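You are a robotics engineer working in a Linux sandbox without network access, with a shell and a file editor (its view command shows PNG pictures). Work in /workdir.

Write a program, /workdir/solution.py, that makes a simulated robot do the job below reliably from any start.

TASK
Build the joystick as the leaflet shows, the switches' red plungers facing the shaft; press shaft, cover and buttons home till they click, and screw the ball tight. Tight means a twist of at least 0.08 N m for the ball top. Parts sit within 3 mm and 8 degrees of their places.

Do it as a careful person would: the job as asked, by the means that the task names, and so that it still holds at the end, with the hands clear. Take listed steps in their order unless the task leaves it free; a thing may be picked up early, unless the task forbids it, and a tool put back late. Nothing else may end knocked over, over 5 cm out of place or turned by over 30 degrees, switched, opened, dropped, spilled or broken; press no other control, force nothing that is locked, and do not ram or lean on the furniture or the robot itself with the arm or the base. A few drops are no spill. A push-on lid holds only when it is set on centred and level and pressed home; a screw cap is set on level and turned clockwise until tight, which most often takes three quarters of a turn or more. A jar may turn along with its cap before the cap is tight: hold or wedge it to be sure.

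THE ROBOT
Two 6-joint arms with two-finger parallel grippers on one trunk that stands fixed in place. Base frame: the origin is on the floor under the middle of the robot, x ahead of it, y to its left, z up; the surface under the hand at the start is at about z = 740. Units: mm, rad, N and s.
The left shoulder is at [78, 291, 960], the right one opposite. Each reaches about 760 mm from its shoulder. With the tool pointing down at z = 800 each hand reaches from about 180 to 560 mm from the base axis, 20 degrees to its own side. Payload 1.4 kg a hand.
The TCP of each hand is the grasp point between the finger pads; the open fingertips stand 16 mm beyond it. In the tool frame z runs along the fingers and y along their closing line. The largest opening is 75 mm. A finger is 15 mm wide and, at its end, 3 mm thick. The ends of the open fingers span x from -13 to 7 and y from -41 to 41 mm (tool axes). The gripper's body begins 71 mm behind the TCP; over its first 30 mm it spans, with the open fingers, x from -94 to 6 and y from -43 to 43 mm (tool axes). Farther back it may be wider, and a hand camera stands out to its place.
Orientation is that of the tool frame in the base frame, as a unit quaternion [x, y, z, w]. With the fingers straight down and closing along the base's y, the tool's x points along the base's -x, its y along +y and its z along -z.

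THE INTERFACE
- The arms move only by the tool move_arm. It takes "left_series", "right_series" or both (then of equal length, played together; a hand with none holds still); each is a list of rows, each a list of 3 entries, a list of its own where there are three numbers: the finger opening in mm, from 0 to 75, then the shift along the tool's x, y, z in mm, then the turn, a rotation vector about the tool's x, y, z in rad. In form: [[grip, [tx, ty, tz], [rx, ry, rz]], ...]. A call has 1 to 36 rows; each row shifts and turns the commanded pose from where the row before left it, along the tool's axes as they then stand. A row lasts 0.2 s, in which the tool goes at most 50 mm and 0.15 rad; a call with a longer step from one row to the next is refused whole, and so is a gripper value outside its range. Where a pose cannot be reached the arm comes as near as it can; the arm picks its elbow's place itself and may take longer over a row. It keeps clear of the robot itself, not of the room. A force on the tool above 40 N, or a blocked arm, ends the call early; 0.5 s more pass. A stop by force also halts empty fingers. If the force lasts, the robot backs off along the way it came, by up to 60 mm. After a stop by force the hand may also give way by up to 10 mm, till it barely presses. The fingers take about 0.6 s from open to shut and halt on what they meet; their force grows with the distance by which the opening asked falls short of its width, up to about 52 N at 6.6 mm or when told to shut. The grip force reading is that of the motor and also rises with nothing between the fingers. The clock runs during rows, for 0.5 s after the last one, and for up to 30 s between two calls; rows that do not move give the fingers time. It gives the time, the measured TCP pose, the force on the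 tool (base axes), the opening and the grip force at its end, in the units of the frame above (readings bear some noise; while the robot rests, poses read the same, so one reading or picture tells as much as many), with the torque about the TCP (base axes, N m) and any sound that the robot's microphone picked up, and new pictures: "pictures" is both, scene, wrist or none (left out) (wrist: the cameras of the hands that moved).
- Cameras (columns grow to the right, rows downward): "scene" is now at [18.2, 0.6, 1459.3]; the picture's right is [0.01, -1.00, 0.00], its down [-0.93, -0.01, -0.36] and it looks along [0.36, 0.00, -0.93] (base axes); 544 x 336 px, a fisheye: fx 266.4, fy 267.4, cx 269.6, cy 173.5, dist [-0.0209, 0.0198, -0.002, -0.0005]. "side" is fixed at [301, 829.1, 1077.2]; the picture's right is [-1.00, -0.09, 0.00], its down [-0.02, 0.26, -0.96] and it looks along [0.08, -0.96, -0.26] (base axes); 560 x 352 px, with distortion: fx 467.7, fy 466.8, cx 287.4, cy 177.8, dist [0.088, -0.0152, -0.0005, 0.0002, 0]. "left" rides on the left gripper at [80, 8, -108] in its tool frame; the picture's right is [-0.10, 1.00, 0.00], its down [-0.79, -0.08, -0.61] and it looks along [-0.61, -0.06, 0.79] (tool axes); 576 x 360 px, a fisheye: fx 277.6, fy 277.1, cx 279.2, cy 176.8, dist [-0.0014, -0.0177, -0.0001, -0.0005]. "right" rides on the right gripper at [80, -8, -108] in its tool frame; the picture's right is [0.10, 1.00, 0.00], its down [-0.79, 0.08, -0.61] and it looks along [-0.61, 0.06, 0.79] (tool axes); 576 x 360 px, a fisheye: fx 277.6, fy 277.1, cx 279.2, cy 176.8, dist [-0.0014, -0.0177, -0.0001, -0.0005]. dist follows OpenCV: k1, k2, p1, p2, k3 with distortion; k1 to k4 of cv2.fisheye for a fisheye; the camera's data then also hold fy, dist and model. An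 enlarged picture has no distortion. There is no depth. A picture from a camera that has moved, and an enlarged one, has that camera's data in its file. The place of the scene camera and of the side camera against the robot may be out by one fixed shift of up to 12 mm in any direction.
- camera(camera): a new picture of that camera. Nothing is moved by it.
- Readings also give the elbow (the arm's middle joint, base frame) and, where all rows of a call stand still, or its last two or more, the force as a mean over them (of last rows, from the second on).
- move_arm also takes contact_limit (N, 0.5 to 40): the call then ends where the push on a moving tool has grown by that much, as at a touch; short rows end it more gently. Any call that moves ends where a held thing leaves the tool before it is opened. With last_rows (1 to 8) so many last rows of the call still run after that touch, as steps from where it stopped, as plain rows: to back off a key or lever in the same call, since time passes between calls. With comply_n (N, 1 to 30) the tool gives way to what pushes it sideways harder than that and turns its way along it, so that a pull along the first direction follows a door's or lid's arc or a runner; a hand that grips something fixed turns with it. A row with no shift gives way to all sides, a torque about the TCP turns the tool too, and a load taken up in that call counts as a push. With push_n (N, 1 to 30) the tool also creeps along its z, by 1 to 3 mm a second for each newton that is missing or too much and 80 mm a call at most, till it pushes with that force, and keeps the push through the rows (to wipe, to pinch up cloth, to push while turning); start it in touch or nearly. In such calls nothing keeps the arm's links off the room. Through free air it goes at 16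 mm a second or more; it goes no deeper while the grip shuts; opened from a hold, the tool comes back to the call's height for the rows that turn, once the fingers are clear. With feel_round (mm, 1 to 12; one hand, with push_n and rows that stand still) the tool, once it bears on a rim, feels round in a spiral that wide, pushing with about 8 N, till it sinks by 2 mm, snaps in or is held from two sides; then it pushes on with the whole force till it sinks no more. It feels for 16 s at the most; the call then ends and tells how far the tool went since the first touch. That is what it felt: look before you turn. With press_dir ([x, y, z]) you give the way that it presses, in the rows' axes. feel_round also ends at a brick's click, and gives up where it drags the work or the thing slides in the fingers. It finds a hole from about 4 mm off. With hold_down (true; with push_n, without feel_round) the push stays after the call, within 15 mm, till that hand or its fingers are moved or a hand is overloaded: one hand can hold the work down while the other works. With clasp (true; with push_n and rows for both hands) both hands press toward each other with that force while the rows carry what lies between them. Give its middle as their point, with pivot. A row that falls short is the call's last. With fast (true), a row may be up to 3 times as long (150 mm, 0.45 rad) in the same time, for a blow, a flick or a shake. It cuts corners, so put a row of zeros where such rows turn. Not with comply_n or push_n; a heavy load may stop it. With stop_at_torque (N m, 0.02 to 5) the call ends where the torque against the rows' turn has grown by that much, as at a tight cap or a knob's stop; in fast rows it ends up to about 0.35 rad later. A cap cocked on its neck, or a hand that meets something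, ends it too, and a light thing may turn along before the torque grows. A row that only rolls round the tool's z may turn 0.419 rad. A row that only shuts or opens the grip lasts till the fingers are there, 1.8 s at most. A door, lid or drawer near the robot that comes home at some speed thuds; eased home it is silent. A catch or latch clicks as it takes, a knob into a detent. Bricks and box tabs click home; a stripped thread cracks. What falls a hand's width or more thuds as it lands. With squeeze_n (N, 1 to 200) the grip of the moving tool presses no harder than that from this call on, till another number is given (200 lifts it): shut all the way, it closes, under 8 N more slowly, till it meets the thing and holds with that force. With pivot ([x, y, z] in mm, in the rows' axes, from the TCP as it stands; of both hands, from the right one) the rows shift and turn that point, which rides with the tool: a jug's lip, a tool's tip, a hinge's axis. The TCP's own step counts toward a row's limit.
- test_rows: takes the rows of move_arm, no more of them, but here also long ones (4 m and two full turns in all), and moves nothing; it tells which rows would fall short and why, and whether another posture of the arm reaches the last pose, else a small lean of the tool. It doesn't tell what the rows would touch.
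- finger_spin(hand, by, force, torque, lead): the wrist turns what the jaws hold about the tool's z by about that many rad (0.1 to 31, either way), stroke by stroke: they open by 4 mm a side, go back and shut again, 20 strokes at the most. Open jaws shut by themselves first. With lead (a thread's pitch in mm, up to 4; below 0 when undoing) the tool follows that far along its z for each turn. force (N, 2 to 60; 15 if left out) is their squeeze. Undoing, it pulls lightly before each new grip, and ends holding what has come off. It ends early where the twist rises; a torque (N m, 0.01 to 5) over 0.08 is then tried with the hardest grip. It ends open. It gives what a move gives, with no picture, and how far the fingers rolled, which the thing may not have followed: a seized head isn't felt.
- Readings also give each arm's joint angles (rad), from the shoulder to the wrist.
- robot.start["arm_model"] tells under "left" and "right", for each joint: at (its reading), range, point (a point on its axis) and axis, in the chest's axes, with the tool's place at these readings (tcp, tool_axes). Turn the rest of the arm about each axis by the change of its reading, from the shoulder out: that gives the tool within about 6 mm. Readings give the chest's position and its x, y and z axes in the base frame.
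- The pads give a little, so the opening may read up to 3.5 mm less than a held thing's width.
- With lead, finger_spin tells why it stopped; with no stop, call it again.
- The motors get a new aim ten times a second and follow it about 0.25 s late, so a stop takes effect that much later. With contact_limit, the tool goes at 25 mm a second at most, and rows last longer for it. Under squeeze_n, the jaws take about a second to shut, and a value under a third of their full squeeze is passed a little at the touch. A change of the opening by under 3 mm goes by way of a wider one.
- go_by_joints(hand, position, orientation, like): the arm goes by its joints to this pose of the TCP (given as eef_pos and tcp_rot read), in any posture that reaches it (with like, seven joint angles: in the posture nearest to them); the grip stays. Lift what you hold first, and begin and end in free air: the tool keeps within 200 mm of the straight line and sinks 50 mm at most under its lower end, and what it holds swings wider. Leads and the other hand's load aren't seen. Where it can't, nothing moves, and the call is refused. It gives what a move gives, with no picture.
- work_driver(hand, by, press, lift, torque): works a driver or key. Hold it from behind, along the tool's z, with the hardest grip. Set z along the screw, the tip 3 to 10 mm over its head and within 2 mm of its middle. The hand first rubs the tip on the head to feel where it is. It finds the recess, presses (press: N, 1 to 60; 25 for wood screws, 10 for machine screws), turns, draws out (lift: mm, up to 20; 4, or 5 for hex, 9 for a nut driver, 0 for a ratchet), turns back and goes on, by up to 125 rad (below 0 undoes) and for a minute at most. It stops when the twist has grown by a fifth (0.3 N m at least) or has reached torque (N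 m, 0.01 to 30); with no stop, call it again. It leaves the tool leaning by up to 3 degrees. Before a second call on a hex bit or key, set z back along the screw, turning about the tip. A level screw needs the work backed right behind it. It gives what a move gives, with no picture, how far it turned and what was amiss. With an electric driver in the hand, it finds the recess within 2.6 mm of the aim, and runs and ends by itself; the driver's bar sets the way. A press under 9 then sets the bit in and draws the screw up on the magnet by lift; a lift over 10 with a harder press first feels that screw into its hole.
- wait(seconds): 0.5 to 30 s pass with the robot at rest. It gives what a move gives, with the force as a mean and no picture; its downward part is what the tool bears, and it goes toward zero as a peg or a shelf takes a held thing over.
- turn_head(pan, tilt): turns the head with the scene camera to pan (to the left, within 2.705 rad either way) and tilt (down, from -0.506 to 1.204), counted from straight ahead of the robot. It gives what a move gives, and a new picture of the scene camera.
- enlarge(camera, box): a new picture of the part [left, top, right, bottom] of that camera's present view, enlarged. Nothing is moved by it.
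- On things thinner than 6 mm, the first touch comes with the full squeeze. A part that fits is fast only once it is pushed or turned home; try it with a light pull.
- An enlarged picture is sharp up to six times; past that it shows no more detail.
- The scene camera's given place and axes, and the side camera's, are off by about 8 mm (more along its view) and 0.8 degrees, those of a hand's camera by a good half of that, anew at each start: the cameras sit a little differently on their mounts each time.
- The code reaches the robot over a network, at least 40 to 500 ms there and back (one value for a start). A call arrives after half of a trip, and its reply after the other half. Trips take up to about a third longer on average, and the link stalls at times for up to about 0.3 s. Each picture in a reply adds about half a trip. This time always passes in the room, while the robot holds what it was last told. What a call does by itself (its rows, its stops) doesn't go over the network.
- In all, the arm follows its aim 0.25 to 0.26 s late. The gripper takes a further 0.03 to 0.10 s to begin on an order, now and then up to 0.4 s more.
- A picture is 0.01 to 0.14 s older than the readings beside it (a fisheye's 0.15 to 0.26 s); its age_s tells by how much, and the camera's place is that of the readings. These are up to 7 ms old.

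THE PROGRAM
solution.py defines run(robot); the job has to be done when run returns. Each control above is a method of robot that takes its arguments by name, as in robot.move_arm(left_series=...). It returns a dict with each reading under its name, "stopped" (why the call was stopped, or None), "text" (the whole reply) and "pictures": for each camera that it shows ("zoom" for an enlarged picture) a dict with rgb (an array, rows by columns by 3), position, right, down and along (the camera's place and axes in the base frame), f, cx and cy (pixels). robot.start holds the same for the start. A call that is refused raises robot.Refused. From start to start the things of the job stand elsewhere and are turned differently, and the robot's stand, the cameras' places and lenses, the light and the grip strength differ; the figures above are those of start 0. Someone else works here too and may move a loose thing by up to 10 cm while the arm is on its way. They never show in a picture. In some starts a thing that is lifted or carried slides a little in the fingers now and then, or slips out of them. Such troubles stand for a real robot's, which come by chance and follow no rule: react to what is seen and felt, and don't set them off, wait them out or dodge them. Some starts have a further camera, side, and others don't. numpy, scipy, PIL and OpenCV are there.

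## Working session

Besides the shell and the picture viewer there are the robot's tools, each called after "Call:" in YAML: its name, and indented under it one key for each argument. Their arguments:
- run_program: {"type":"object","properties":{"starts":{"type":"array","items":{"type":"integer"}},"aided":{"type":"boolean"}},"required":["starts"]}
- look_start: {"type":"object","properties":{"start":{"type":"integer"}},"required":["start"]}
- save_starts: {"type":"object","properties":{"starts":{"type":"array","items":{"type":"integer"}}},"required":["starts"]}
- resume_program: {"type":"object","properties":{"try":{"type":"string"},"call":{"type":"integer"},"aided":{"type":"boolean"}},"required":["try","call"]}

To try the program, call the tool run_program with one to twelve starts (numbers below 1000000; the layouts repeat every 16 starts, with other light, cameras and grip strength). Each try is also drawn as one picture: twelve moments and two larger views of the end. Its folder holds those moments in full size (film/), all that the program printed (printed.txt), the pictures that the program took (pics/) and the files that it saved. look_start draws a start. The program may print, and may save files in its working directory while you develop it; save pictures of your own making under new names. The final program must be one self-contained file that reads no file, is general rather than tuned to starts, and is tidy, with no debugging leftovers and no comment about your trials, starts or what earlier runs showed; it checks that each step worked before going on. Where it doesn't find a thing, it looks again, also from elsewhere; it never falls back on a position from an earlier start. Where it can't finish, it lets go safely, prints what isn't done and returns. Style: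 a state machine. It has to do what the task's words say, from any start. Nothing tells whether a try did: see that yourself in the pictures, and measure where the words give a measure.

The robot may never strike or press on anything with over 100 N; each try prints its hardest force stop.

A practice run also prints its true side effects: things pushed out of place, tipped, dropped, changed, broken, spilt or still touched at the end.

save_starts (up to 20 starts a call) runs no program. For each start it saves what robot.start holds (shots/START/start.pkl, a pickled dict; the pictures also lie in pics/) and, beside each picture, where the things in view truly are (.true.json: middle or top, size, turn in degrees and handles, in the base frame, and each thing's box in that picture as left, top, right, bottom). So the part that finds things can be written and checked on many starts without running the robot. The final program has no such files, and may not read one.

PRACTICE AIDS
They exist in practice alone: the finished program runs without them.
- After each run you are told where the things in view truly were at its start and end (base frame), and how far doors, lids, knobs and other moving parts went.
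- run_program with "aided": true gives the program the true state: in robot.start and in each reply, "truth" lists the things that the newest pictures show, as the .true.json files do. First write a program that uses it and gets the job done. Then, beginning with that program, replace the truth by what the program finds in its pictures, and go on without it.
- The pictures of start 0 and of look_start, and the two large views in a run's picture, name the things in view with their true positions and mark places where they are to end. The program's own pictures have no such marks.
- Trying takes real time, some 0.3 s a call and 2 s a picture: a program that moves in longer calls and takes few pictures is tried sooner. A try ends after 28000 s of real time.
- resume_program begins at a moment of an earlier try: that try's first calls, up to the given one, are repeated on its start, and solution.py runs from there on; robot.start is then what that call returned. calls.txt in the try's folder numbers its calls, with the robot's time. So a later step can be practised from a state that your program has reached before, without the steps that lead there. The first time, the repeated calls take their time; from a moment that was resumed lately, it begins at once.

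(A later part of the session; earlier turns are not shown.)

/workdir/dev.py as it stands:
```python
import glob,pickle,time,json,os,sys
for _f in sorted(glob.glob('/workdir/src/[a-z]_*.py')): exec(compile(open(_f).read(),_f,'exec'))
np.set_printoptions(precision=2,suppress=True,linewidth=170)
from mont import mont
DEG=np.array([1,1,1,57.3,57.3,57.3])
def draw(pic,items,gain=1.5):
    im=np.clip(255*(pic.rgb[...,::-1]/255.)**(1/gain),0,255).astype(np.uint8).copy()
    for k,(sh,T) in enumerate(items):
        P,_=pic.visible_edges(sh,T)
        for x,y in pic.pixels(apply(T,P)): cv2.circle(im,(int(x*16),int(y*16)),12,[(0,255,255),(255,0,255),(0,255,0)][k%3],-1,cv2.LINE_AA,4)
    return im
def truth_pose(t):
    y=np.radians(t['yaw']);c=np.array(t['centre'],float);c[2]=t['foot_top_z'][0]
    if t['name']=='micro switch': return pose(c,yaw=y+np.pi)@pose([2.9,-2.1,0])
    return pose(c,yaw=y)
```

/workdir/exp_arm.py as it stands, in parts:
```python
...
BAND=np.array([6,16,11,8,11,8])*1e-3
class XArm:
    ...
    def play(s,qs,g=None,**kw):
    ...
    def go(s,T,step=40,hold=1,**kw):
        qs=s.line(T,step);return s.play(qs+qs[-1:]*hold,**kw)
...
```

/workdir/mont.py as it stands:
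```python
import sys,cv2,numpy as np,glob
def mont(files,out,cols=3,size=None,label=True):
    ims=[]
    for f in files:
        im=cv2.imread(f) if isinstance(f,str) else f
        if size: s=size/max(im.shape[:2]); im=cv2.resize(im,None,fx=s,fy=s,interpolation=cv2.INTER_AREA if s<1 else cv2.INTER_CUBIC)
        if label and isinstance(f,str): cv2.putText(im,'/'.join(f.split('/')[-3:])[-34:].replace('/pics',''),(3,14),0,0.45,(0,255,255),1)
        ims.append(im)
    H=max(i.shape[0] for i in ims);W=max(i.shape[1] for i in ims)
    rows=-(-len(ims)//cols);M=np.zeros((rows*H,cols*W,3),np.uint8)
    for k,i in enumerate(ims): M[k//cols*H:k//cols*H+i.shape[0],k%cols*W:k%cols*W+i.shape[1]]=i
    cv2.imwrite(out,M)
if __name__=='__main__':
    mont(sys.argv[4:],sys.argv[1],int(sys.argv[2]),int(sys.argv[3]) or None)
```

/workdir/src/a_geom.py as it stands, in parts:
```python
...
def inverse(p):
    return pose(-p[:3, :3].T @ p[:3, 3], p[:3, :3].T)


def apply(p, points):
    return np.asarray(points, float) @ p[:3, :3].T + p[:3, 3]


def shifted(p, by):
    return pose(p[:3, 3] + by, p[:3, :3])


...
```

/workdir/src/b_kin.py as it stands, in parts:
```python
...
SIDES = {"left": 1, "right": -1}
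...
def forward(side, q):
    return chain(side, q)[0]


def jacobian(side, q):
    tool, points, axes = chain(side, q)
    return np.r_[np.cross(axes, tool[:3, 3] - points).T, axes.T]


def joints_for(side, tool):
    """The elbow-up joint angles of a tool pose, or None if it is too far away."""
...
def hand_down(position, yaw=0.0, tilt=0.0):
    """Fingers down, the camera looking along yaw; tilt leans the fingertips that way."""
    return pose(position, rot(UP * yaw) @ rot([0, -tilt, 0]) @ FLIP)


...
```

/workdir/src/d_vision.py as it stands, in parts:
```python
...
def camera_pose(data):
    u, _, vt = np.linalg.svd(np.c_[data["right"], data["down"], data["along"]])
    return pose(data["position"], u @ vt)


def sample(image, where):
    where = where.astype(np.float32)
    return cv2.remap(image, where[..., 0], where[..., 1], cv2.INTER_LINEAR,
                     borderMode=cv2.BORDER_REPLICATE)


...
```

Call:
run_program:
  starts: [24,25,26,27,28,29,30,31]
  aided: true

```text
start 24: the program ran to its end; ended at 11 s after 15 calls; force stops 0; side effects: none; picture: runs/012_start24/film.png
truly, at the start (base frame, mm): joystick base middle [429.0, 2.0, 756.0], turned -85.0 degrees; micro switch middle [326.0, 1.0, 745.0], turned 117.0 degrees; micro switch middle [291.0, -123.0, 745.0], turned -107.0 degrees; micro switch middle [293.0, -184.0, 745.0], turned -25.0 degrees; micro switch middle [562.0, -68.0, 745.0], turned -127.0 degrees; actuator ring middle [579.0, -238.0, 746.0], turned -102.0 degrees; dust sleeve middle [298.0, 79.0, 756.0], turned -128.0 degrees; steel shaft middle [485.0, -167.0, 791.0], turned -74.0 degrees; joystick cover middle [471.0, 155.0, 764.0], turned 19.0 degrees; fire button middle [361.0, -124.0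, 754.0], turned -71.0 degrees; fire button middle [336.0, 186.0, 754.0], turned -76.0 degrees; ball top middle [583.0, 20.0, 757.0], turned 131.0 degrees; address label middle [513.0, 335.0, 815.0], turned -90.0 degrees; parts holder middle [492.0, -193.0, 748.0], turned -74.0 degrees; label feeder middle [557.0, 335.0, 777.0], turned -90.0 degrees; brown mailer right inner wall middle [374.0, 456.0, 741.0], turned to 0.0 degrees (shut 90.0, open 0.0)
truly, at the end (base frame, mm): joystick base middle [429.0, 2.0, 756.0], turned -85.0 degrees; micro switch middle [326.0, 1.0, 745.0], turned 117.0 degrees; micro switch middle [291.0, -123.0, 745.0], turned -107.0 degrees; micro switch middle [293.0, -184.0, 745.0], turned -25.0 degrees; micro switch middle [562.0, -68.0, 745.0], turned -127.0 degrees; actuator ring middle [579.0, -238.0, 746.0], turned -102.0 degrees; dust sleeve middle [298.0, 79.0, 756.0], turned -128.0 degrees; steel shaft middle [485.0, -167.0, 791.0], turned -74.0 degrees; joystick cover middle [471.0, 155.0, 764.0], turned 19.0 degrees; fire button middle [361.0, -124.0, 754.0], turned -71.0 degrees; fire button middle [336.0, 186.0, 754.0], turned -76.0 degrees; ball top middle [583.0, 20.0, 757.0], turned 131.0 degrees; brown mailer right inner wall middle [374.0, 456.0, 741.0], turned to 0.0 degrees (shut 90.0, open 0.0); brown mailer right wall top middle [374.0, 485.0, 741.0], turned to 0.0 degrees (shut 90.0, open 0.0); brown mailer right front ear middle [297.0, 523.0, 741.0], turned to -0.0 degrees (shut 90.0, open 0.0); brown mailer right outer wall middle [374.0, 515.0, 741.0], turned to -0.0 degrees (shut 90.0, open 0.0)
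truly, parts that move: brown mailer right inner wall turns from 90 (shut) to 0 (open) degrees: 0 at the start, 0 to 0 on the way, 0 at the end; brown mailer right wall top turns from 90 (shut) to 0 (open) degrees: 0 at the start, 0 to 0 on the way, 0 at the end; brown mailer right front ear turns from 90 (shut) to 0 (open) degrees: -0 at the start, -0 to -0 on the way, -0 at the end; brown mailer right outer wall turns from 90 (shut) to 0 (open) degrees: -0 at the start, -0 to -0 on the way, -0 at the end

start 25: the program ran to its end; ended at 14 s after 15 calls; force stops 0; side effects: none; picture: runs/012_start25/film.png
truly, at the start (base frame, mm): joystick base middle [451.0, 96.0, 756.0], turned -90.0 degrees; micro switch middle [307.0, -82.0, 745.0], turned 2.0 degrees; micro switch middle [550.0, 40.0, 745.0], turned -106.0 degrees; micro switch middle [241.0, -130.0, 745.0], turned 62.0 degrees; micro switch middle [272.0, 136.0, 745.0], turned 49.0 degrees; actuator ring middle [503.0, -89.0, 746.0], turned 137.0 degrees; dust sleeve middle [369.0, -13.0, 756.0], turned -8.0 degrees; steel shaft middle [440.0, -10.0, 791.0], turned -89.0 degrees; joystick cover middle [432.0, 249.0, 764.0], turned 117.0 degrees; fire button middle [308.0, 215.0, 754.0], turned -9.0 degrees; fire button middle [344.0, 138.0, 754.0], turned -30.0 degrees; ball top middle [246.0, -31.0, 757.0], turned 107.0 degrees; parts holder middle [441.0, -37.0, 748.0], turned -89.0 degrees; address label middle [463.0, 435.0, 815.0], turned -90.0 degrees; label feeder middle [507.0, 435.0, 777.0], turned -90.0 degrees; leaflet middle [699.0, 71.0, 873.0], turned -85.0 degrees
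truly, at the end (base frame, mm): joystick base middle [451.0, 96.0, 756.0], turned -90.0 degrees; micro switch middle [307.0, -82.0, 745.0], turned 2.0 degrees; micro switch middle [550.0, 40.0, 745.0], turned -106.0 degrees; micro switch middle [241.0, -130.0, 745.0], turned 62.0 degrees; micro switch middle [272.0, 136.0, 745.0], turned 49.0 degrees; actuator ring middle [503.0, -89.0, 746.0], turned 137.0 degrees; dust sleeve middle [369.0, -13.0, 756.0], turned -8.0 degrees; steel shaft middle [440.0, -10.0, 791.0], turned -89.0 degrees; joystick cover middle [432.0, 249.0, 764.0], turned 117.0 degrees; fire button middle [308.0, 215.0, 754.0], turned -9.0 degrees; fire button middle [344.0, 138.0, 754.0], turned -30.0 degrees; ball top middle [246.0, -31.0, 757.0], turned 107.0 degrees; address label middle [463.0, 435.0, 815.0], turned -90.0 degrees; brown mailer right inner wall middle [324.0, 556.0, 741.0], turned to 0.0 degrees (shut 90.0, open 0.0); brown mailer right wall top middle [324.0, 585.0, 741.0], turned to 0.0 degrees (shut 90.0, open 0.0); label feeder middle [507.0, 435.0, 777.0], turned -90.0 degrees
truly, parts that move: brown mailer right inner wall turns from 90 (shut) to 0 (open) degrees: 0 at the start, 0 to 0 on the way, 0 at the end; brown mailer right wall top turns from 90 (shut) to 0 (open) degrees: 0 at the start, 0 to 0 on the way, 0 at the end

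start 26: the program ran to its end; ended at 12 s after 15 calls; force stops 0; side effects: none; picture: runs/012_start26/film.png
truly, at the start (base frame, mm): joystick base middle [481.0, 80.0, 756.0], turned -90.0 degrees; micro switch middle [344.0, -93.0, 745.0], turned 88.0 degrees; micro switch middle [386.0, 43.0, 745.0], turned -81.0 degrees; micro switch middle [378.0, 219.0, 745.0], turned -89.0 degrees; micro switch middle [330.0, 76.0, 745.0], turned 56.0 degrees; actuator ring middle [557.0, -25.0, 746.0], turned 46.0 degrees; dust sleeve middle [307.0, -13.0, 756.0], turned -13.0 degrees; steel shaft middle [490.0, -20.0, 791.0], turned -120.0 degrees; joystick cover middle [597.0, 275.0, 764.0], turned -161.0 degrees; fire button middle [484.0, 271.0, 754.0], turned -141.0 degrees; fire button middle [601.0, 73.0, 754.0], turned -130.0 degrees; ball top middle [387.0, -14.0, 757.0], turned 5.0 degrees; address label middle [563.0, 435.0, 815.0], turned -90.0 degrees; brown mailer right inner wall middle [424.0, 556.0, 741.0], turned to 0.0 degrees (shut 90.0, open 0.0); label feeder middle [607.0, 435.0, 777.0], turned -90.0 degrees; brown mailer right wall top middle [424.0, 585.0, 741.0], turned to 0.0 degrees (shut 90.0, open 0.0)
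truly, at the end (base frame, mm): joystick base middle [481.0, 80.0, 756.0], turned -90.0 degrees; micro switch middle [344.0, -93.0, 745.0], turned 88.0 degrees; micro switch middle [386.0, 43.0, 745.0], turned -81.0 degrees; micro switch middle [378.0, 219.0, 745.0], turned -89.0 degrees; micro switch middle [330.0, 76.0, 745.0], turned 56.0 degrees; actuator ring middle [557.0, -25.0, 746.0], turned 46.0 degrees; dust sleeve middle [307.0, -13.0, 756.0], turned -13.0 degrees; steel shaft middle [490.0, -20.0, 791.0], turned -120.0 degrees; joystick cover middle [597.0, 275.0, 764.0], turned -161.0 degrees; fire button middle [484.0, 271.0, 754.0], turned -141.0 degrees; fire button middle [601.0, 73.0, 754.0], turned -130.0 degrees; ball top middle [387.0, -14.0, 757.0], turned 5.0 degrees; brown mailer right inner wall middle [424.0, 556.0, 741.0], turned to 0.0 degrees (shut 90.0, open 0.0); address label middle [563.0, 435.0, 815.0], turned -90.0 degrees; brown mailer right wall top middle [424.0, 585.0, 741.0], turned to 0.0 degrees (shut 90.0, open 0.0); brown mailer right front ear middle [347.0, 623.0, 741.0], turned to -0.0 degrees (shut 90.0, open 0.0)
truly, parts that move: brown mailer right inner wall turns from 90 (shut) to 0 (open) degrees: 0 at the start, 0 to 0 on the way, 0 at the end; brown mailer right wall top turns from 90 (shut) to 0 (open) degrees: 0 at the start, 0 to 0 on the way, 0 at the end; brown mailer right front ear turns from 90 (shut) to 0 (open) degrees: -0 at the start, -0 to -0 on the way, -0 at the end

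start 27: the program ran to its end; ended at 16 s after 15 calls; force stops 0; side effects: none; picture: runs/012_start27/film.png
truly, at the start (base frame, mm): joystick base middle [516.0, 21.0, 756.0], turned -93.0 degrees; micro switch middle [370.0, -37.0, 745.0], turned -141.0 degrees; micro switch middle [388.0, 50.0, 745.0], turned 163.0 degrees; micro switch middle [574.0, -122.0, 745.0], turned 102.0 degrees; micro switch middle [297.0, 173.0, 745.0], turned 110.0 degrees; actuator ring middle [410.0, -136.0, 746.0], turned -15.0 degrees; dust sleeve middle [325.0, -157.0, 756.0], turned 30.0 degrees; steel shaft middle [479.0, -109.0, 791.0], turned -97.0 degrees; joystick cover middle [424.0, 240.0, 764.0], turned 108.0 degrees; fire button middle [502.0, 139.0, 754.0], turned 117.0 degrees; fire button middle [266.0, 273.0, 754.0], turned 68.0 degrees; ball top middle [578.0, -179.0, 757.0], turned -162.0 degrees; parts holder middle [476.0, -136.0, 748.0], turned -97.0 degrees; address label middle [513.0, 385.0, 815.0], turned -90.0 degrees
truly, at the end (base frame, mm): joystick base middle [516.0, 21.0, 756.0], turned -93.0 degrees; micro switch middle [370.0, -37.0, 745.0], turned -141.0 degrees; micro switch middle [388.0, 50.0, 745.0], turned 163.0 degrees; micro switch middle [574.0, -122.0, 745.0], turned 102.0 degrees; micro switch middle [297.0, 173.0, 745.0], turned 110.0 degrees; actuator ring middle [410.0, -136.0, 746.0], turned -15.0 degrees; dust sleeve middle [325.0, -157.0, 756.0], turned 30.0 degrees; steel shaft middle [479.0, -109.0, 791.0], turned -97.0 degrees; joystick cover middle [424.0, 240.0, 764.0], turned 108.0 degrees; fire button middle [502.0, 139.0, 754.0], turned 117.0 degrees; fire button middle [266.0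, 273.0, 754.0], turned 68.0 degrees; ball top middle [578.0, -179.0, 757.0], turned -162.0 degrees; brown mailer right inner wall middle [374.0, 506.0, 741.0], turned to 0.0 degrees (shut 90.0, open 0.0); brown mailer right wall top middle [374.0, 535.0, 741.0], turned to 0.0 degrees (shut 90.0, open 0.0); address label middle [513.0, 385.0, 815.0], turned -90.0 degrees; brown mailer right front ear middle [297.0, 573.0, 741.0], turned to -0.0 degrees (shut 90.0, open 0.0)
truly, parts that move: brown mailer right inner wall turns from 90 (shut) to 0 (open) degrees: 0 at the start, 0 to 0 on the way, 0 at the end; brown mailer right wall top turns from 90 (shut) to 0 (open) degrees: 0 at the start, 0 to 0 on the way, 0 at the end; brown mailer right front ear turns from 90 (shut) to 0 (open) degrees: -0 at the start, -0 to -0 on the way, -0 at the end

start 28: the program ran to its end; ended at 16 s after 15 calls; force stops 0; side effects: none; picture: runs/012_start28/film.png
truly, at the start (base frame, mm): joystick base middle [587.0, 123.0, 756.0], turned 83.0 degrees; micro switch middle [427.0, 67.0, 745.0], turned 79.0 degrees; micro switch middle [471.0, 194.0, 745.0], turned -52.0 degrees; micro switch middle [380.0, 126.0, 745.0], turned -3.0 degrees; micro switch middle [511.0, -20.0, 745.0], turned -136.0 degrees; actuator ring middle [468.0, 135.0, 746.0], turned -129.0 degrees; dust sleeve middle [443.0, -127.0, 756.0], turned -105.0 degrees; steel shaft middle [670.0, 2.0, 791.0], turned -98.0 degrees; joystick cover middle [483.0, 341.0, 764.0], turned -64.0 degrees; fire button middle [373.0, 9.0, 754.0], turned 142.0 degrees; fire button middle [479.0, 39.0, 754.0], turned -73.0 degrees; ball top middle [606.0, 257.0, 757.0], turned 141.0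 degrees; address label middle [613.0, 485.0, 815.0], turned -90.0 degrees; parts holder middle [666.0, -25.0, 748.0], turned -98.0 degrees
truly, at the end (base frame, mm): joystick base middle [587.0, 123.0, 756.0], turned 83.0 degrees; micro switch middle [427.0, 67.0, 745.0], turned 79.0 degrees; micro switch middle [471.0, 194.0, 745.0], turned -52.0 degrees; micro switch middle [380.0, 126.0, 745.0], turned -3.0 degrees; micro switch middle [511.0, -20.0, 745.0], turned -136.0 degrees; actuator ring middle [468.0, 135.0, 746.0], turned -129.0 degrees; dust sleeve middle [443.0, -127.0, 756.0], turned -105.0 degrees; steel shaft middle [670.0, 2.0, 791.0], turned -98.0 degrees; joystick cover middle [483.0, 341.0, 764.0], turned -64.0 degrees; fire button middle [373.0, 9.0, 754.0], turned 142.0 degrees; fire button middle [479.0, 39.0, 754.0], turned -73.0 degrees; ball top middle [606.0, 257.0, 757.0], turned 141.0 degrees; brown mailer right inner wall middle [474.0, 606.0, 741.0], turned to 0.0 degrees (shut 90.0, open 0.0); brown mailer right front ear middle [397.0, 673.0, 741.0], turned to -0.0 degrees (shut 90.0, open 0.0); address label middle [613.0, 485.0, 815.0], turned -90.0 degrees; brown mailer right wall top middle [474.0, 635.0, 741.0], turned to 0.0 degrees (shut 90.0, open 0.0)
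truly, parts that move: brown mailer right inner wall turns from 90 (shut) to 0 (open) degrees: 0 at the start, 0 to 0 on the way, 0 at the end; brown mailer right front ear turns from 90 (shut) to 0 (open) degrees: -0 at the start, -0 to -0 on the way, -0 at the end; brown mailer right wall top turns from 90 (shut) to 0 (open) degrees: 0 at the start, 0 to 0 on the way, 0 at the end

start 29: the program ran to its end; ended at 15 s after 15 calls; force stops 0; side effects: none; picture: runs/012_start29/film.png
truly, at the start (base frame, mm): joystick base middle [409.0, -49.0, 756.0], turned -90.0 degrees; micro switch middle [548.0, -267.0, 745.0], turned -133.0 degrees; micro switch middle [385.0, -163.0, 745.0], turned 138.0 degrees; micro switch middle [303.0, 166.0, 745.0], turned -70.0 degrees; micro switch middle [512.0, 20.0, 745.0], turned 149.0 degrees; actuator ring middle [421.0, -309.0, 746.0], turned -77.0 degrees; dust sleeve middle [341.0, 52.0, 756.0], turned 167.0 degrees; steel shaft middle [475.0, -148.0, 791.0], turned -82.0 degrees; joystick cover middle [481.0, 123.0, 764.0], turned -180.0 degrees; fire button middle [304.0, -148.0, 754.0], turned 129.0 degrees; fire button middle [291.0, -50.0, 754.0], turned -82.0 degrees; ball top middle [539.0, -43.0, 757.0], turned 173.0 degrees; parts holder middle [478.0, -174.0, 748.0], turned -82.0 degrees; address label middle [513.0, 285.0, 815.0], turned -90.0 degrees; label feeder middle [557.0, 285.0, 777.0], turned -90.0 degrees; brown mailer right inner wall middle [374.0, 406.0, 741.0], turned to 0.0 degrees (shut 90.0, open 0.0)
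truly, at the end (base frame, mm): joystick base middle [409.0, -49.0, 756.0], turned -90.0 degrees; micro switch middle [548.0, -267.0, 745.0], turned -133.0 degrees; micro switch middle [385.0, -163.0, 745.0], turned 138.0 degrees; micro switch middle [303.0, 166.0, 745.0], turned -70.0 degrees; micro switch middle [512.0, 20.0, 745.0], turned 149.0 degrees; actuator ring middle [421.0, -309.0, 746.0], turned -77.0 degrees; dust sleeve middle [341.0, 52.0, 756.0], turned 167.0 degrees; steel shaft middle [475.0, -148.0, 791.0], turned -82.0 degrees; joystick cover middle [481.0, 123.0, 764.0], turned -180.0 degrees; fire button middle [304.0, -148.0, 754.0], turned 129.0 degrees; fire button middle [291.0, -50.0, 754.0], turned -82.0 degrees; ball top middle [539.0, -43.0, 757.0], turned 173.0 degrees; brown mailer right front ear middle [297.0, 473.0, 741.0], turned to -0.0 degrees (shut 90.0, open 0.0); brown mailer right inner wall middle [374.0, 406.0, 741.0], turned to 0.0 degrees (shut 90.0, open 0.0); brown mailer right wall top middle [374.0, 435.0, 741.0], turned to 0.0 degrees (shut 90.0, open 0.0); brown mailer right outer wall middle [374.0, 465.0, 741.0], turned to -0.0 degrees (shut 90.0, open 0.0)
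truly, parts that move: brown mailer right inner wall turns from 90 (shut) to 0 (open) degrees: 0 at the start, 0 to 0 on the way, 0 at the end; brown mailer right front ear turns from 90 (shut) to 0 (open) degrees: -0 at the start, -0 to -0 on the way, -0 at the end; brown mailer right wall top turns from 90 (shut) to 0 (open) degrees: 0 at the start, 0 to 0 on the way, 0 at the end; brown mailer right outer wall turns from 90 (shut) to 0 (open) degrees: -0 at the start, -0 to -0 on the way, -0 at the end

start 30: the program ran to its end; ended at 12 s after 15 calls; force stops 0; side effects: none; picture: runs/012_start30/film.png
truly, at the start (base frame, mm): joystick base middle [351.0, -59.0, 756.0], turned -2.0 degrees; micro switch middle [232.0, -16.0, 745.0], turned 99.0 degrees; micro switch middle [249.0, -185.0, 745.0], turned -93.0 degrees; micro switch middle [488.0, -149.0, 745.0], turned 30.0 degrees; micro switch middle [229.0, 47.0, 745.0], turned -122.0 degrees; actuator ring middle [431.0, -156.0, 746.0], turned -113.0 degrees; dust sleeve middle [386.0, 272.0, 756.0], turned -147.0 degrees; steel shaft middle [442.0, -31.0, 791.0], turned -87.0 degrees; joystick cover middle [467.0, 144.0, 764.0], turned 65.0 degrees; fire button middle [286.0, 126.0, 754.0], turned 59.0 degrees; fire button middle [293.0, 358.0, 754.0], turned 101.0 degrees; ball top middle [530.0, -49.0, 757.0], turned -104.0 degrees; parts holder middle [443.0, -58.0, 748.0], turned -87.0 degrees; address label middle [463.0, 435.0, 815.0], turned -90.0 degrees; label feeder middle [507.0, 435.0, 777.0], turned -90.0 degrees; leaflet middle [695.0, 101.0, 873.0], turned -98.0 degrees
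truly, at the end (base frame, mm): joystick base middle [351.0, -59.0, 756.0], turned -2.0 degrees; micro switch middle [232.0, -16.0, 745.0], turned 99.0 degrees; micro switch middle [249.0, -185.0, 745.0], turned -93.0 degrees; micro switch middle [488.0, -149.0, 745.0], turned 30.0 degrees; micro switch middle [229.0, 47.0, 745.0], turned -122.0 degrees; actuator ring middle [431.0, -156.0, 746.0], turned -113.0 degrees; dust sleeve middle [386.0, 272.0, 756.0], turned -147.0 degrees; steel shaft middle [442.0, -31.0, 791.0], turned -87.0 degrees; joystick cover middle [467.0, 144.0, 764.0], turned 65.0 degrees; fire button middle [286.0, 126.0, 754.0], turned 59.0 degrees; fire button middle [293.0, 358.0, 754.0], turned 101.0 degrees; ball top middle [530.0, -49.0, 757.0], turned -104.0 degrees; address label middle [463.0, 435.0, 815.0], turned -90.0 degrees; brown mailer right inner wall middle [324.0, 556.0, 741.0], turned to 0.0 degrees (shut 90.0, open 0.0); brown mailer right wall top middle [324.0, 585.0, 741.0], turned to 0.0 degrees (shut 90.0, open 0.0); label feeder middle [507.0, 435.0, 777.0], turned -90.0 degrees
truly, parts that move: brown mailer right inner wall turns from 90 (shut) to 0 (open) degrees: 0 at the start, 0 to 0 on the way, 0 at the end; brown mailer right wall top turns from 90 (shut) to 0 (open) degrees: 0 at the start, 0 to 0 on the way, 0 at the end

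start 31: the program ran to its end; ended at 13 s after 15 calls; force stops 0; side effects: none; picture: runs/012_start31/film.png
truly, at the start (base frame, mm): joystick base middle [379.0, -34.0, 756.0], turned -87.0 degrees; micro switch middle [379.0, -148.0, 745.0], turned -103.0 degrees; micro switch middle [486.0, -71.0, 745.0], turned 65.0 degrees; micro switch middle [317.0, -137.0, 745.0], turned 104.0 degrees; micro switch middle [324.0, -198.0, 745.0], turned -12.0 degrees; actuator ring middle [219.0, -4.0, 746.0], turned 117.0 degrees; dust sleeve middle [216.0, -61.0, 756.0], turned -10.0 degrees; steel shaft middle [457.0, -161.0, 791.0], turned -85.0 degrees; joystick cover middle [359.0, 104.0, 764.0], turned -74.0 degrees; fire button middle [299.0, -276.0, 754.0], turned -172.0 degrees; fire button middle [330.0, 283.0, 754.0], turned -43.0 degrees; ball top middle [488.0, 96.0, 757.0], turned 54.0 degrees; parts holder middle [459.0, -188.0, 748.0], turned -85.0 degrees; address label middle [463.0, 335.0, 815.0], turned -90.0 degrees; leaflet middle [666.0, 12.0, 873.0], turned -85.0 degrees; label feeder middle [507.0, 335.0, 777.0], turned -90.0 degrees
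truly, at the end (base frame, mm): joystick base middle [379.0, -34.0, 756.0], turned -87.0 degrees; micro switch middle [379.0, -148.0, 745.0], turned -103.0 degrees; micro switch middle [486.0, -71.0, 745.0], turned 65.0 degrees; micro switch middle [317.0, -137.0, 745.0], turned 104.0 degrees; micro switch middle [324.0, -198.0, 745.0], turned -12.0 degrees; actuator ring middle [219.0, -4.0, 746.0], turned 117.0 degrees; dust sleeve middle [216.0, -61.0, 756.0], turned -10.0 degrees; steel shaft middle [457.0, -161.0, 791.0], turned -85.0 degrees; joystick cover middle [359.0, 104.0, 764.0], turned -74.0 degrees; fire button middle [299.0, -276.0, 754.0], turned -172.0 degrees; fire button middle [330.0, 283.0, 754.0], turned -43.0 degrees; ball top middle [488.0, 96.0, 757.0], turned 54.0 degrees; brown mailer right inner wall middle [324.0, 456.0, 741.0], turned to 0.0 degrees (shut 90.0, open 0.0); brown mailer right wall top middle [324.0, 485.0, 741.0], turned to 0.0 degrees (shut 90.0, open 0.0); address label middle [463.0, 335.0, 815.0], turned -90.0 degrees; brown mailer right outer wall middle [324.0, 515.0, 741.0], turned to -0.0 degrees (shut 90.0, open 0.0)
truly, parts that move: brown mailer right inner wall turns from 90 (shut) to 0 (open) degrees: 0 at the start, 0 to 0 on the way, 0 at the end; brown mailer right wall top turns from 90 (shut) to 0 (open) degrees: 0 at the start, 0 to 0 on the way, 0 at the end; brown mailer right outer wall turns from 90 (shut) to 0 (open) degrees: -0 at the start, -0 to -0 on the way, -0 at the end
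```

```bash
cd /workdir
cat > sv1.py <<'EOF'
from dev import *
def load(s): return pickle.load(open(glob.glob(f'runs/01[12]_start{s}/S.pkl')[0],'rb'))
def top_view(tiles,scale=1.5,near=150,far=850,half=480):
    eye=np.mean([t['position'] for t in tiles],0)
    y,x=np.meshgrid(half-np.arange(2*half*scale)/scale,far-np.arange((far-near)*scale)/scale)
    P=np.stack([x,y,np.full_like(x,TABLE)],-1);rgb=np.zeros(P.shape,np.uint8);best=np.zeros(x.shape)
    for t in tiles:
        c=apply(inverse(camera_pose(t)),P);px=c[...,:2]/c[...,2:]*t['f']+[t['cx'],t['cy']]
        depth=np.minimum(px,np.array(t['rgb'].shape[1::-1])-1-px).min(-1);m=depth>best
        rgb[m]=sample(np.ascontiguousarray(t['rgb']),px)[m];best=np.maximum(best,depth)
    return rgb
if __name__=='__main__':
    mont([top_view(load(s)['tiles'],0.7)[...,::-1] for s in range(16,32)],'pics/m2.png',4,480)
    d=load(16);print([ (t['f'],t['rgb'].shape) for t in d['tiles']]);print([t for t in d['truth'] if t['name'] in('leaflet','label feeder')])
EOF
python3 sv1.py
```

```text
[(1001.9, (544, 544, 3)), (1157.9, (544, 544, 3)), (976.5, (544, 544, 3)), (1054.0, (544, 544, 3)), (1178.6, (544, 544, 3)), (1030.6, (544, 544, 3))]
[{'name': 'leaflet', 'centre': [657.0, 70.0, 873.0], 'size': [420.0, 193.0, 265.0], 'yaw': -96.0, 'tilt': 0, 'foot_top_z': [740.0, 1005.0]}, {'name': 'label feeder', 'centre': [507.0, 385.0, 777.0], 'size': [120.0, 118.0, 75.0], 'yaw': -90.0, 'tilt': 0, 'foot_top_z': [740.0, 815.0]}]
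```

View /workdir/pics/m2.png

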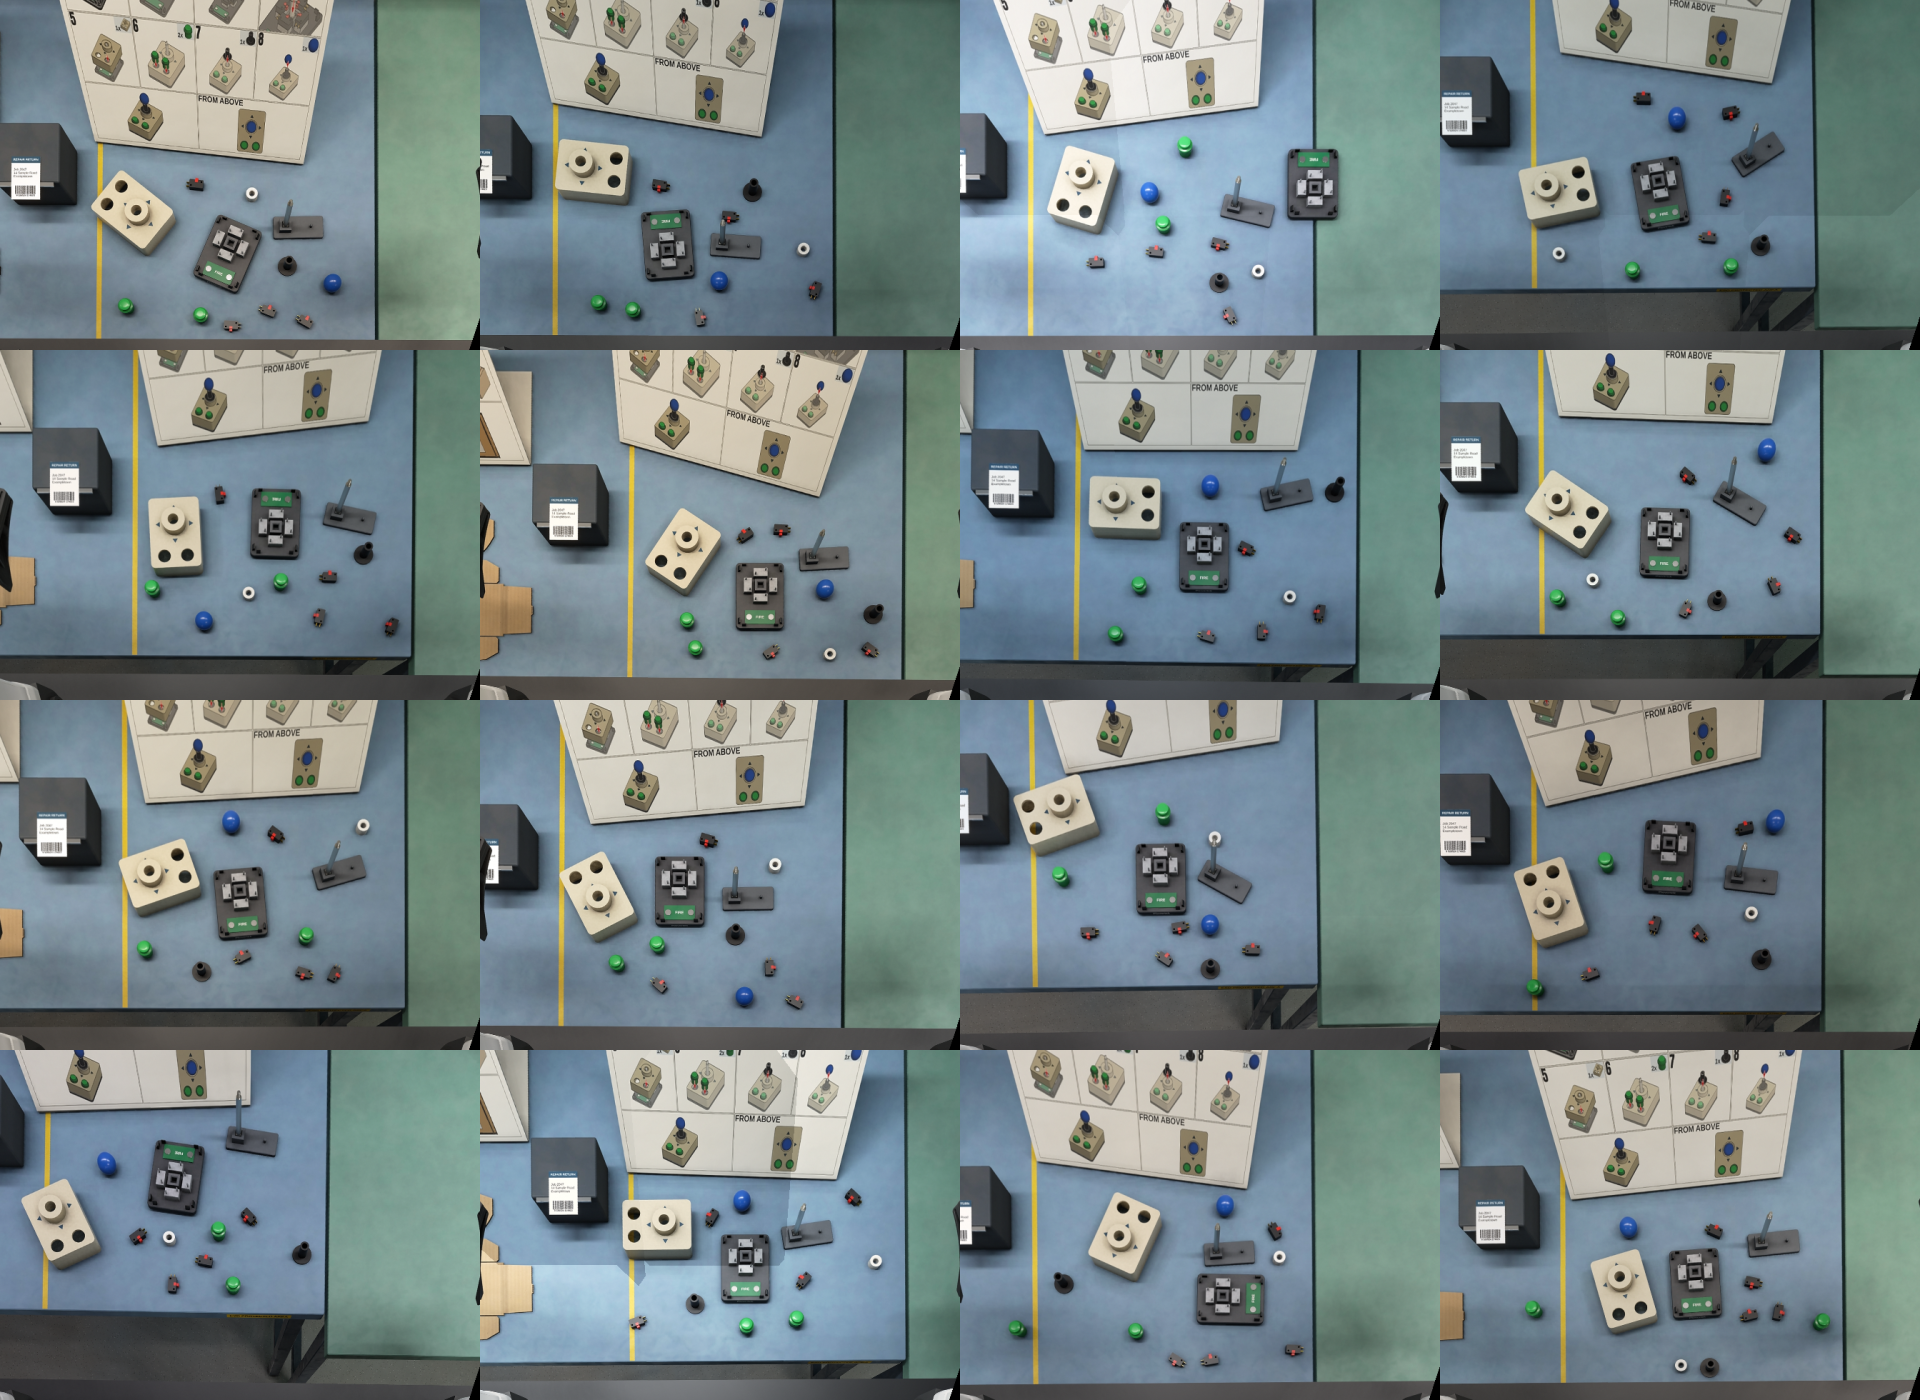

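```bash
cd /workdir && cat src/a_geom.py src/b_kin.py exp_arm.py > solution.py && cat >> solution.py <<'EOF'
def run(robot):
    A={h:XArm(robot,h) for h in SIDES};rng=np.random.default_rng(0)
    a=A['right'];a.go(hand_down([290,-400,940],0.3),hold=2)
    a=A['left'];a.go(hand_down([340,230,900],0),g=0);a.go(hand_down([340,230,775],0),hold=2)
    a.log=[]
    for z in(760,755,750,745,740,735,730,725,720):
        r=a.go(hand_down([340,230,z],0),step=5,hold=2);print(z,r['left_eef_pos'],r['left_wrist_force'],r['left_torque'],(a.cmd-a.q)*1000)
        if r['stopped']: break
    q0=a.cmd.copy()
    for i in range(16):
        r=a.play([q0+rng.uniform(-1,1,6)*[.02,.01,.01,.04,.04,.04]]*3)
    pickle.dump(a.log,open('log.pkl','wb'))
    a.go(hand_down([340,230,800],0),step=10)
    a.go(hand_down([459,115,800],0));a.go(hand_down([459,115,764],0),hold=2)
    for y in(80,50,20,-10):
        r=a.go(hand_down([459,y,764],0),step=8,hold=1,pictures='scene');print(y,r['left_eef_pos'],r['left_wrist_force'],[t for t in r['truth'] if t['name']=='joystick base'])
    a.go(hand_down([420,60,850],0));a.go(hand_down([290,400,940],-0.3))
EOF
```

```text
(no output)
```

Call:
run_program:
  starts: [24]
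  aided: true

```text
start 24: the program crashed; ended at 46 s after 34 calls; force stops 0; side effects: js cover is still touched; picture: runs/013_start24/film.png
truly, at the start (base frame, mm): joystick base middle [429.0, 2.0, 756.0], turned -85.0 degrees; micro switch middle [326.0, 1.0, 745.0], turned 117.0 degrees; micro switch middle [291.0, -123.0, 745.0], turned -107.0 degrees; micro switch middle [293.0, -184.0, 745.0], turned -25.0 degrees; micro switch middle [562.0, -68.0, 745.0], turned -127.0 degrees; actuator ring middle [579.0, -238.0, 746.0], turned -102.0 degrees; dust sleeve middle [298.0, 79.0, 756.0], turned -128.0 degrees; steel shaft middle [485.0, -167.0, 791.0], turned -74.0 degrees; joystick cover middle [471.0, 155.0, 764.0], turned 19.0 degrees; fire button middle [361.0, -124.0, 754.0], turned -71.0 degrees; fire button middle [336.0, 186.0, 754.0], turned -76.0 degrees; ball top middle [583.0, 20.0, 757.0], turned 131.0 degrees; address label middle [513.0, 335.0, 815.0], turned -90.0 degrees; parts holder middle [492.0, -193.0, 748.0], turned -74.0 degrees; label feeder middle [557.0, 335.0, 777.0], turned -90.0 degrees; brown mailer right inner wall middle [374.0, 456.0, 741.0], turned to 0.0 degrees (shut 90.0, open 0.0)
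truly, at the end (base frame, mm): joystick base middle [429.0, 1.0, 756.0], turned -85.0 degrees; micro switch middle [326.0, 1.0, 745.0], turned 117.0 degrees; micro switch middle [291.0, -123.0, 745.0], turned -107.0 degrees; micro switch middle [293.0, -184.0, 745.0], turned -25.0 degrees; micro switch middle [562.0, -68.0, 745.0], turned -127.0 degrees; actuator ring middle [579.0, -238.0, 746.0], turned -102.0 degrees; dust sleeve middle [298.0, 79.0, 756.0], turned -128.0 degrees; steel shaft middle [485.0, -167.0, 791.0], turned -74.0 degrees; joystick cover middle [476.0, 126.0, 765.0], turned 14.0 degrees; fire button middle [361.0, -124.0, 754.0], turned -71.0 degrees; fire button middle [336.0, 186.0, 754.0], turned -76.0 degrees; ball top middle [583.0, 20.0, 757.0], turned 131.0 degrees; parts holder middle [492.0, -193.0, 748.0], turned -74.0 degrees; address label middle [513.0, 335.0, 815.0], turned -90.0 degrees; leaflet middle [734.0, -17.0, 873.0], turned -87.0 degrees; label feeder middle [557.0, 335.0, 777.0], turned -90.0 degrees
truly, parts that move: brown mailer right inner wall turns from 90 (shut) to 0 (open) degrees: 0 at the start, 0 to 0 on the way, 0 at the end; brown mailer right wall top turns from 90 (shut) to 0 (open) degrees: 0 at the start, 0 to 0 on the way, 0 at the end
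, 764.2] [-0.9, -1.0, 0.9] [0.02, 0.02, 0.04] [ 2.56  9.29 10.66 -7.91 -5.02 -5.25]
755 [343.9, 229.2, 759.3] [0.7, -1.9, 0.9] [0.08, 0.01, 0.03] [ 2.11 10.    9.32 -8.39 -5.24 -5.19]
750 [344.0, 229.2, 755.0] [0.3, -0.8, 2.4] [0.06, -0.02, 0.04] [  2.06  13.03   8.86 -10.46  -5.29  -5.23]
745 [344.4, 229.0, 754.2] [-0.9, 0.2, 6.9] [-0.01, 0.0, 0.02] [  2.31  26.35   9.9  -22.13  -5.17  -5.24]
740 [344.5, 229.0, 753.6] [-2.7, -0.1, 9.6] [0.07, -0.01, 0.01] [  1.38  39.34  12.1  -37.63  -2.7   -3.12]
735 [344.3, 228.9, 752.8] [-3.2, 0.0, 13.3] [0.02, 0.02, 0.02] [  0.93  52.55  12.44 -51.15  -1.82  -3.31]
730 [344.2, 228.8, 752.3] [-4.4, -0.4, 15.8] [0.03, 0.08, 0.04] [  1.93  65.83  14.19 -67.48  -2.37  -3.18]
725 [344.6, 228.8, 751.7] [-1.8, 0.8, 19.5] [0.05, 0.08, 0.03] [  0.29  72.52  26.07 -94.58  -0.17  -3.24]
720 [344.4, 228.9, 751.1] [-1.4, -0.3, 22.8] [0.05, 0.08, 0.01] [   0.25   84.08   29.64 -113.79   -0.17   -2.24]
80 [461.3, 93.8, 788.4] [-8.0, 6.5, 6.6] [{'name': 'joystick base', 'centre': [429.0, 2.0, 756.0], 'size': [96.0, 132.0, 33.0], 'yaw': -85.0, 'tilt': 0, 'foot_top_z': [740.0, 773.0]}]
50 [461.9, 75.5, 788.6] [-5.8, 8.1, 7.4] [{'name': 'joystick base', 'centre': [429.0, 2.0, 756.0], 'size': [96.0, 132.0, 33.0], 'yaw': -85.0, 'tilt': 0, 'foot_top_z': [740.0, 773.0]}]
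20 [464.7, 48.8, 780.5] [-10.3, 11.7, 4.3] [{'name': 'joystick base', 'centre': [429.0, 1.0, 756.0], 'size': [96.0, 132.0, 33.0], 'yaw': -85.0, 'tilt': 0, 'foot_top_z': [740.0, 773.0]}]
Traceback (most recent call last):
  File "solution.py", line 317, in run
    r=a.go(hand_down([459,y,764],0),step=8,hold=1,pictures='scene');print(y,r['left_eef_pos'],r['left_wrist_force'],[t for t in r['truth'] if t['name']=='joystick base'])
  File "solution.py", line 294, in go
    qs=s.line(T,step);return s.play(qs+qs[-1:]*hold,**kw)
                             ~~~~~~^^^^^^^^^^^^^^^^^^^^^^
  File "solution.py", line 285, in play
    N=forward(s.side,q);d=inverse(T)@N;rows.append([s.g,d[:3,3].tolist(),rotvec(d[:3,:3]).tolist()]);T=N
  File "solution.py", line 235, in forward
    return chain(side, q)[0]
           ~~~~~^^^^^^^^^
  File "solution.py", line 219, in chain
    swivel = rot(UP * q[0])
                      ~^^^
TypeError: 'NoneType' object is not subscriptable
```

```bash
cd /workdir && cat > an3.py <<'EOF'
from dev import *
log=pickle.load(open('runs/013_start24/log.pkl','rb'));s=1
X=np.array([qs[-1]-q for qs,q,F,T in log]);Y=np.array([-jacobian(s,q).T@np.r_[np.array(F)/1000,T] for qs,q,F,T in log])
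for x,y,l in zip(X,Y,log): print((x*1000).round(0),y,l[2],forward(1,l[1])[:3,3])
for j in range(6):
    a=np.polyfit(X[:,j],Y[:,j],1);print(j,a,np.std(Y[:,j]-np.polyval(a,X[:,j])),Y[:,j].std())
EOF
python3 an3.py
```

```text
[ 3.  9. 11. -8. -5. -5.] [ 0.31  0.09 -0.18 -0.22  0.19 -0.08] [-0.9, -1.0, 0.9] [344.34 228.92 764.21]
[ 2. 10.  9. -8. -5. -5.] [ 0.46  0.44  0.55  0.2   0.22 -0.11] [0.7, -1.9, 0.9] [343.93 229.18 759.21]
[  2.  13.   9. -10.  -5.  -5.] [ 0.17  0.76  0.52  0.02  0.08 -0.07] [0.3, -0.8, 2.4] [343.94 229.2  755.03]
[  2.  26.  10. -22.  -5.  -5.] [-0.01  1.7   0.5  -0.49  0.07 -0.01] [-0.9, 0.2, 6.9] [344.4  229.01 754.24]
[  1.  39.  12. -38.  -3.  -3.] [ 0.21  2.08  0.12 -1.02  0.13 -0.01] [-2.7, -0.1, 9.6] [344.45 228.95 753.67]
[  1.  53.  12. -51.  -2.  -3.] [ 0.21  2.96  0.35 -1.3   0.22 -0.02] [-3.2, 0.0, 13.3] [344.34 228.95 752.83]
[  2.  66.  14. -67.  -2.  -3.] [ 0.39  3.35  0.14 -1.73  0.35 -0.06] [-4.4, -0.4, 15.8] [344.2  228.78 752.3 ]
[  0.  73.  26. -95.  -0.  -3.] [-0.13  4.84  1.56 -1.37  0.08  0.  ] [-1.8, 0.8, 19.5] [344.58 228.81 751.72]
[   0.   84.   30. -114.   -0.   -2.] [ 0.17  5.86  2.22 -1.38  0.28 -0.02] [-1.4, -0.3, 22.8] [344.38 228.91 751.07]
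[   4.   79.   23. -154.   18.   14.] [ 0.24  5.43  1.55 -1.71  0.25  0.09] [-2.7, 0.1, 22.3] [345.06 229.56 751.15]
[  2.  80.  42. -91.  27. -12.] [ 0.17  5.43  1.86 -1.52  0.24 -0.01] [-1.6, -0.2, 21.7] [344.59 230.5  750.68]
[   8.   72.   39. -145.   31.    7.] [ 0.61  6.54  3.57 -0.78  0.43  0.01] [1.8, -2.2, 23.3] [345.18 230.72 751.29]
[  -6.   78.   27. -149.   15.   14.] [-0.17  5.49  1.14 -2.12  0.11  0.13] [-3.6, 1.7, 23.6] [344.8  228.18 750.97]
[  2.  80.  42. -80.  17.   9.] [ 0.03  6.22  3.67 -0.4   0.24  0.05] [2.6, -0.5, 21.2] [344.34 229.45 751.25]
[   2.   79.   28. -103.    9.   -8.] [ 0.14  5.49  2.45 -1.07  0.26 -0.1 ] [0.0, -0.7, 20.7] [344.8  229.76 751.42]
[  -3.   86.   45. -130.   12.   -7.] [-0.3   6.71  3.38 -0.99  0.07 -0.04] [1.5, 0.5, 24.4] [344.69 228.78 750.56]
[ -0.  76.  34. -91. -10.  14.] [-0.1   5.27  1.97 -1.31 -0.02  0.15] [-0.9, 1.0, 20.6] [344.17 228.41 751.22]
[  -8.   85.   43. -141.   28.   -9.] [-0.48  6.81  3.49 -1.01  0.13 -0.08] [1.9, 0.8, 24.8] [344.45 228.04 750.61]
[ -3.  75.  35. -97. -12.  -3.] [-0.21  5.41  2.51 -0.98  0.04 -0.05] [0.5, 0.4, 20.2] [344.31 227.76 751.59]
[  -1.   75.   28. -114.  -11.   21.] [-0.14  5.33  2.08 -1.33 -0.01  0.15] [-0.5, 1.0, 20.9] [344.49 227.59 751.51]
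[  -7.   88.   33. -150.    8.   20.] [-0.24  5.95  1.55 -1.99  0.1   0.13] [-3.0, 1.8, 24.7] [344.49 227.29 750.65]
[   1.   87.   37. -127.    6.   18.] [-0.29  6.34  2.67 -1.38  0.01  0.14] [0.0, 1.3, 24.3] [344.37 227.79 750.58]
[   7.   78.   41. -121.   11.    4.] [-0.03  5.78  2.75 -1.05  0.16  0.02] [0.8, 0.0, 21.6] [344.79 229.9  750.85]
[ -9.  84.  40. -86. -13.  -1.] [-0.74  6.51  4.12 -0.26 -0.08 -0.  ] [4.2, 1.4, 21.7] [344.   226.87 750.95]
[   4.   84.   32. -100.   46.    8.] [ 0.46  5.38  1.78 -1.55  0.46  0.1 ] [-1.9, -0.7, 21.6] [344.65 230.55 750.75]
0 [60.64  0.01] 0.18706683438404764 0.3108803156138719
1 [78.94 -0.59] 0.5103623910582392 2.0386735593052068
2 [92.02 -0.73] 0.5134642138919226 1.2208814772953682
3 [ 8.87 -0.26] 0.4343448883950754 0.5920826177492597
4 [5.79 0.12] 0.10145469726920588 0.13335194610305884
5 [ 7.73 -0.  ] 0.03308242294859013 0.08191749033999647
```

```bash
cd /workdir
cat src/a_geom.py src/b_kin.py exp_arm.py > solution.py && cat >> solution.py <<'EOF'
def run(robot):
    A={h:XArm(robot,h) for h in SIDES};rng=np.random.default_rng(0)
    a=A['right'];a.go(hand_down([290,-400,940],0.3),hold=2)
    a=A['left'];out={}
    for P,yaw,tilt in[([370,0,850],-0.7,0),([330,120,850],0.8,0),([430,20,850],-0.6,0.3)]:
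        T=hand_down(P,yaw,tilt);a.go(T);q0=joints_for(1,T)
        down=joints_for(1,shifted(T,[0,0,-1]))-q0;sg=np.where(np.abs(down)>2e-4,np.sign(down),1);print(down*1000)
        for name,prof in[('fast',[1,1,0,0,0]),('ramp',[1,1,.66,.33,0,0,0]),('slow',[1,1,.7,.5,.35,.2,.1,0,0]),('dith',[1,1,-.9,-.8,.65,.6,-.5,-.45,.35,.3,-.2,0,0])]:
            bias=sg*BAND*(name!='dith');E=[]
            for i in range(6):
                q=q0+rng.normal(0,1.5e-3,6);amp=sg*BAND*3
                a.play([q+bias-amp*k for k in prof]);e=q-a.q;J=jacobian(1,q)[:3];E.append(J@e);bias=bias+e*(1 if i==0 else 0.5)
            p=forward(1,a.q)[:3,3];c=a.cmd.copy();a.play([c+down*k+(sg*BAND*(np.abs(down)>2e-4) if name=='dith' else 0) for k in(1.5,3,4.5,4.5)]);d=forward(1,a.q)[:3,3]-p
            print(name,'first',E[0],'rms rest',np.sqrt((np.array(E[1:])**2).mean(0)),'bias',(bias*1000).round(0),'descent',d)
EOF
```

```text
(no output)
```

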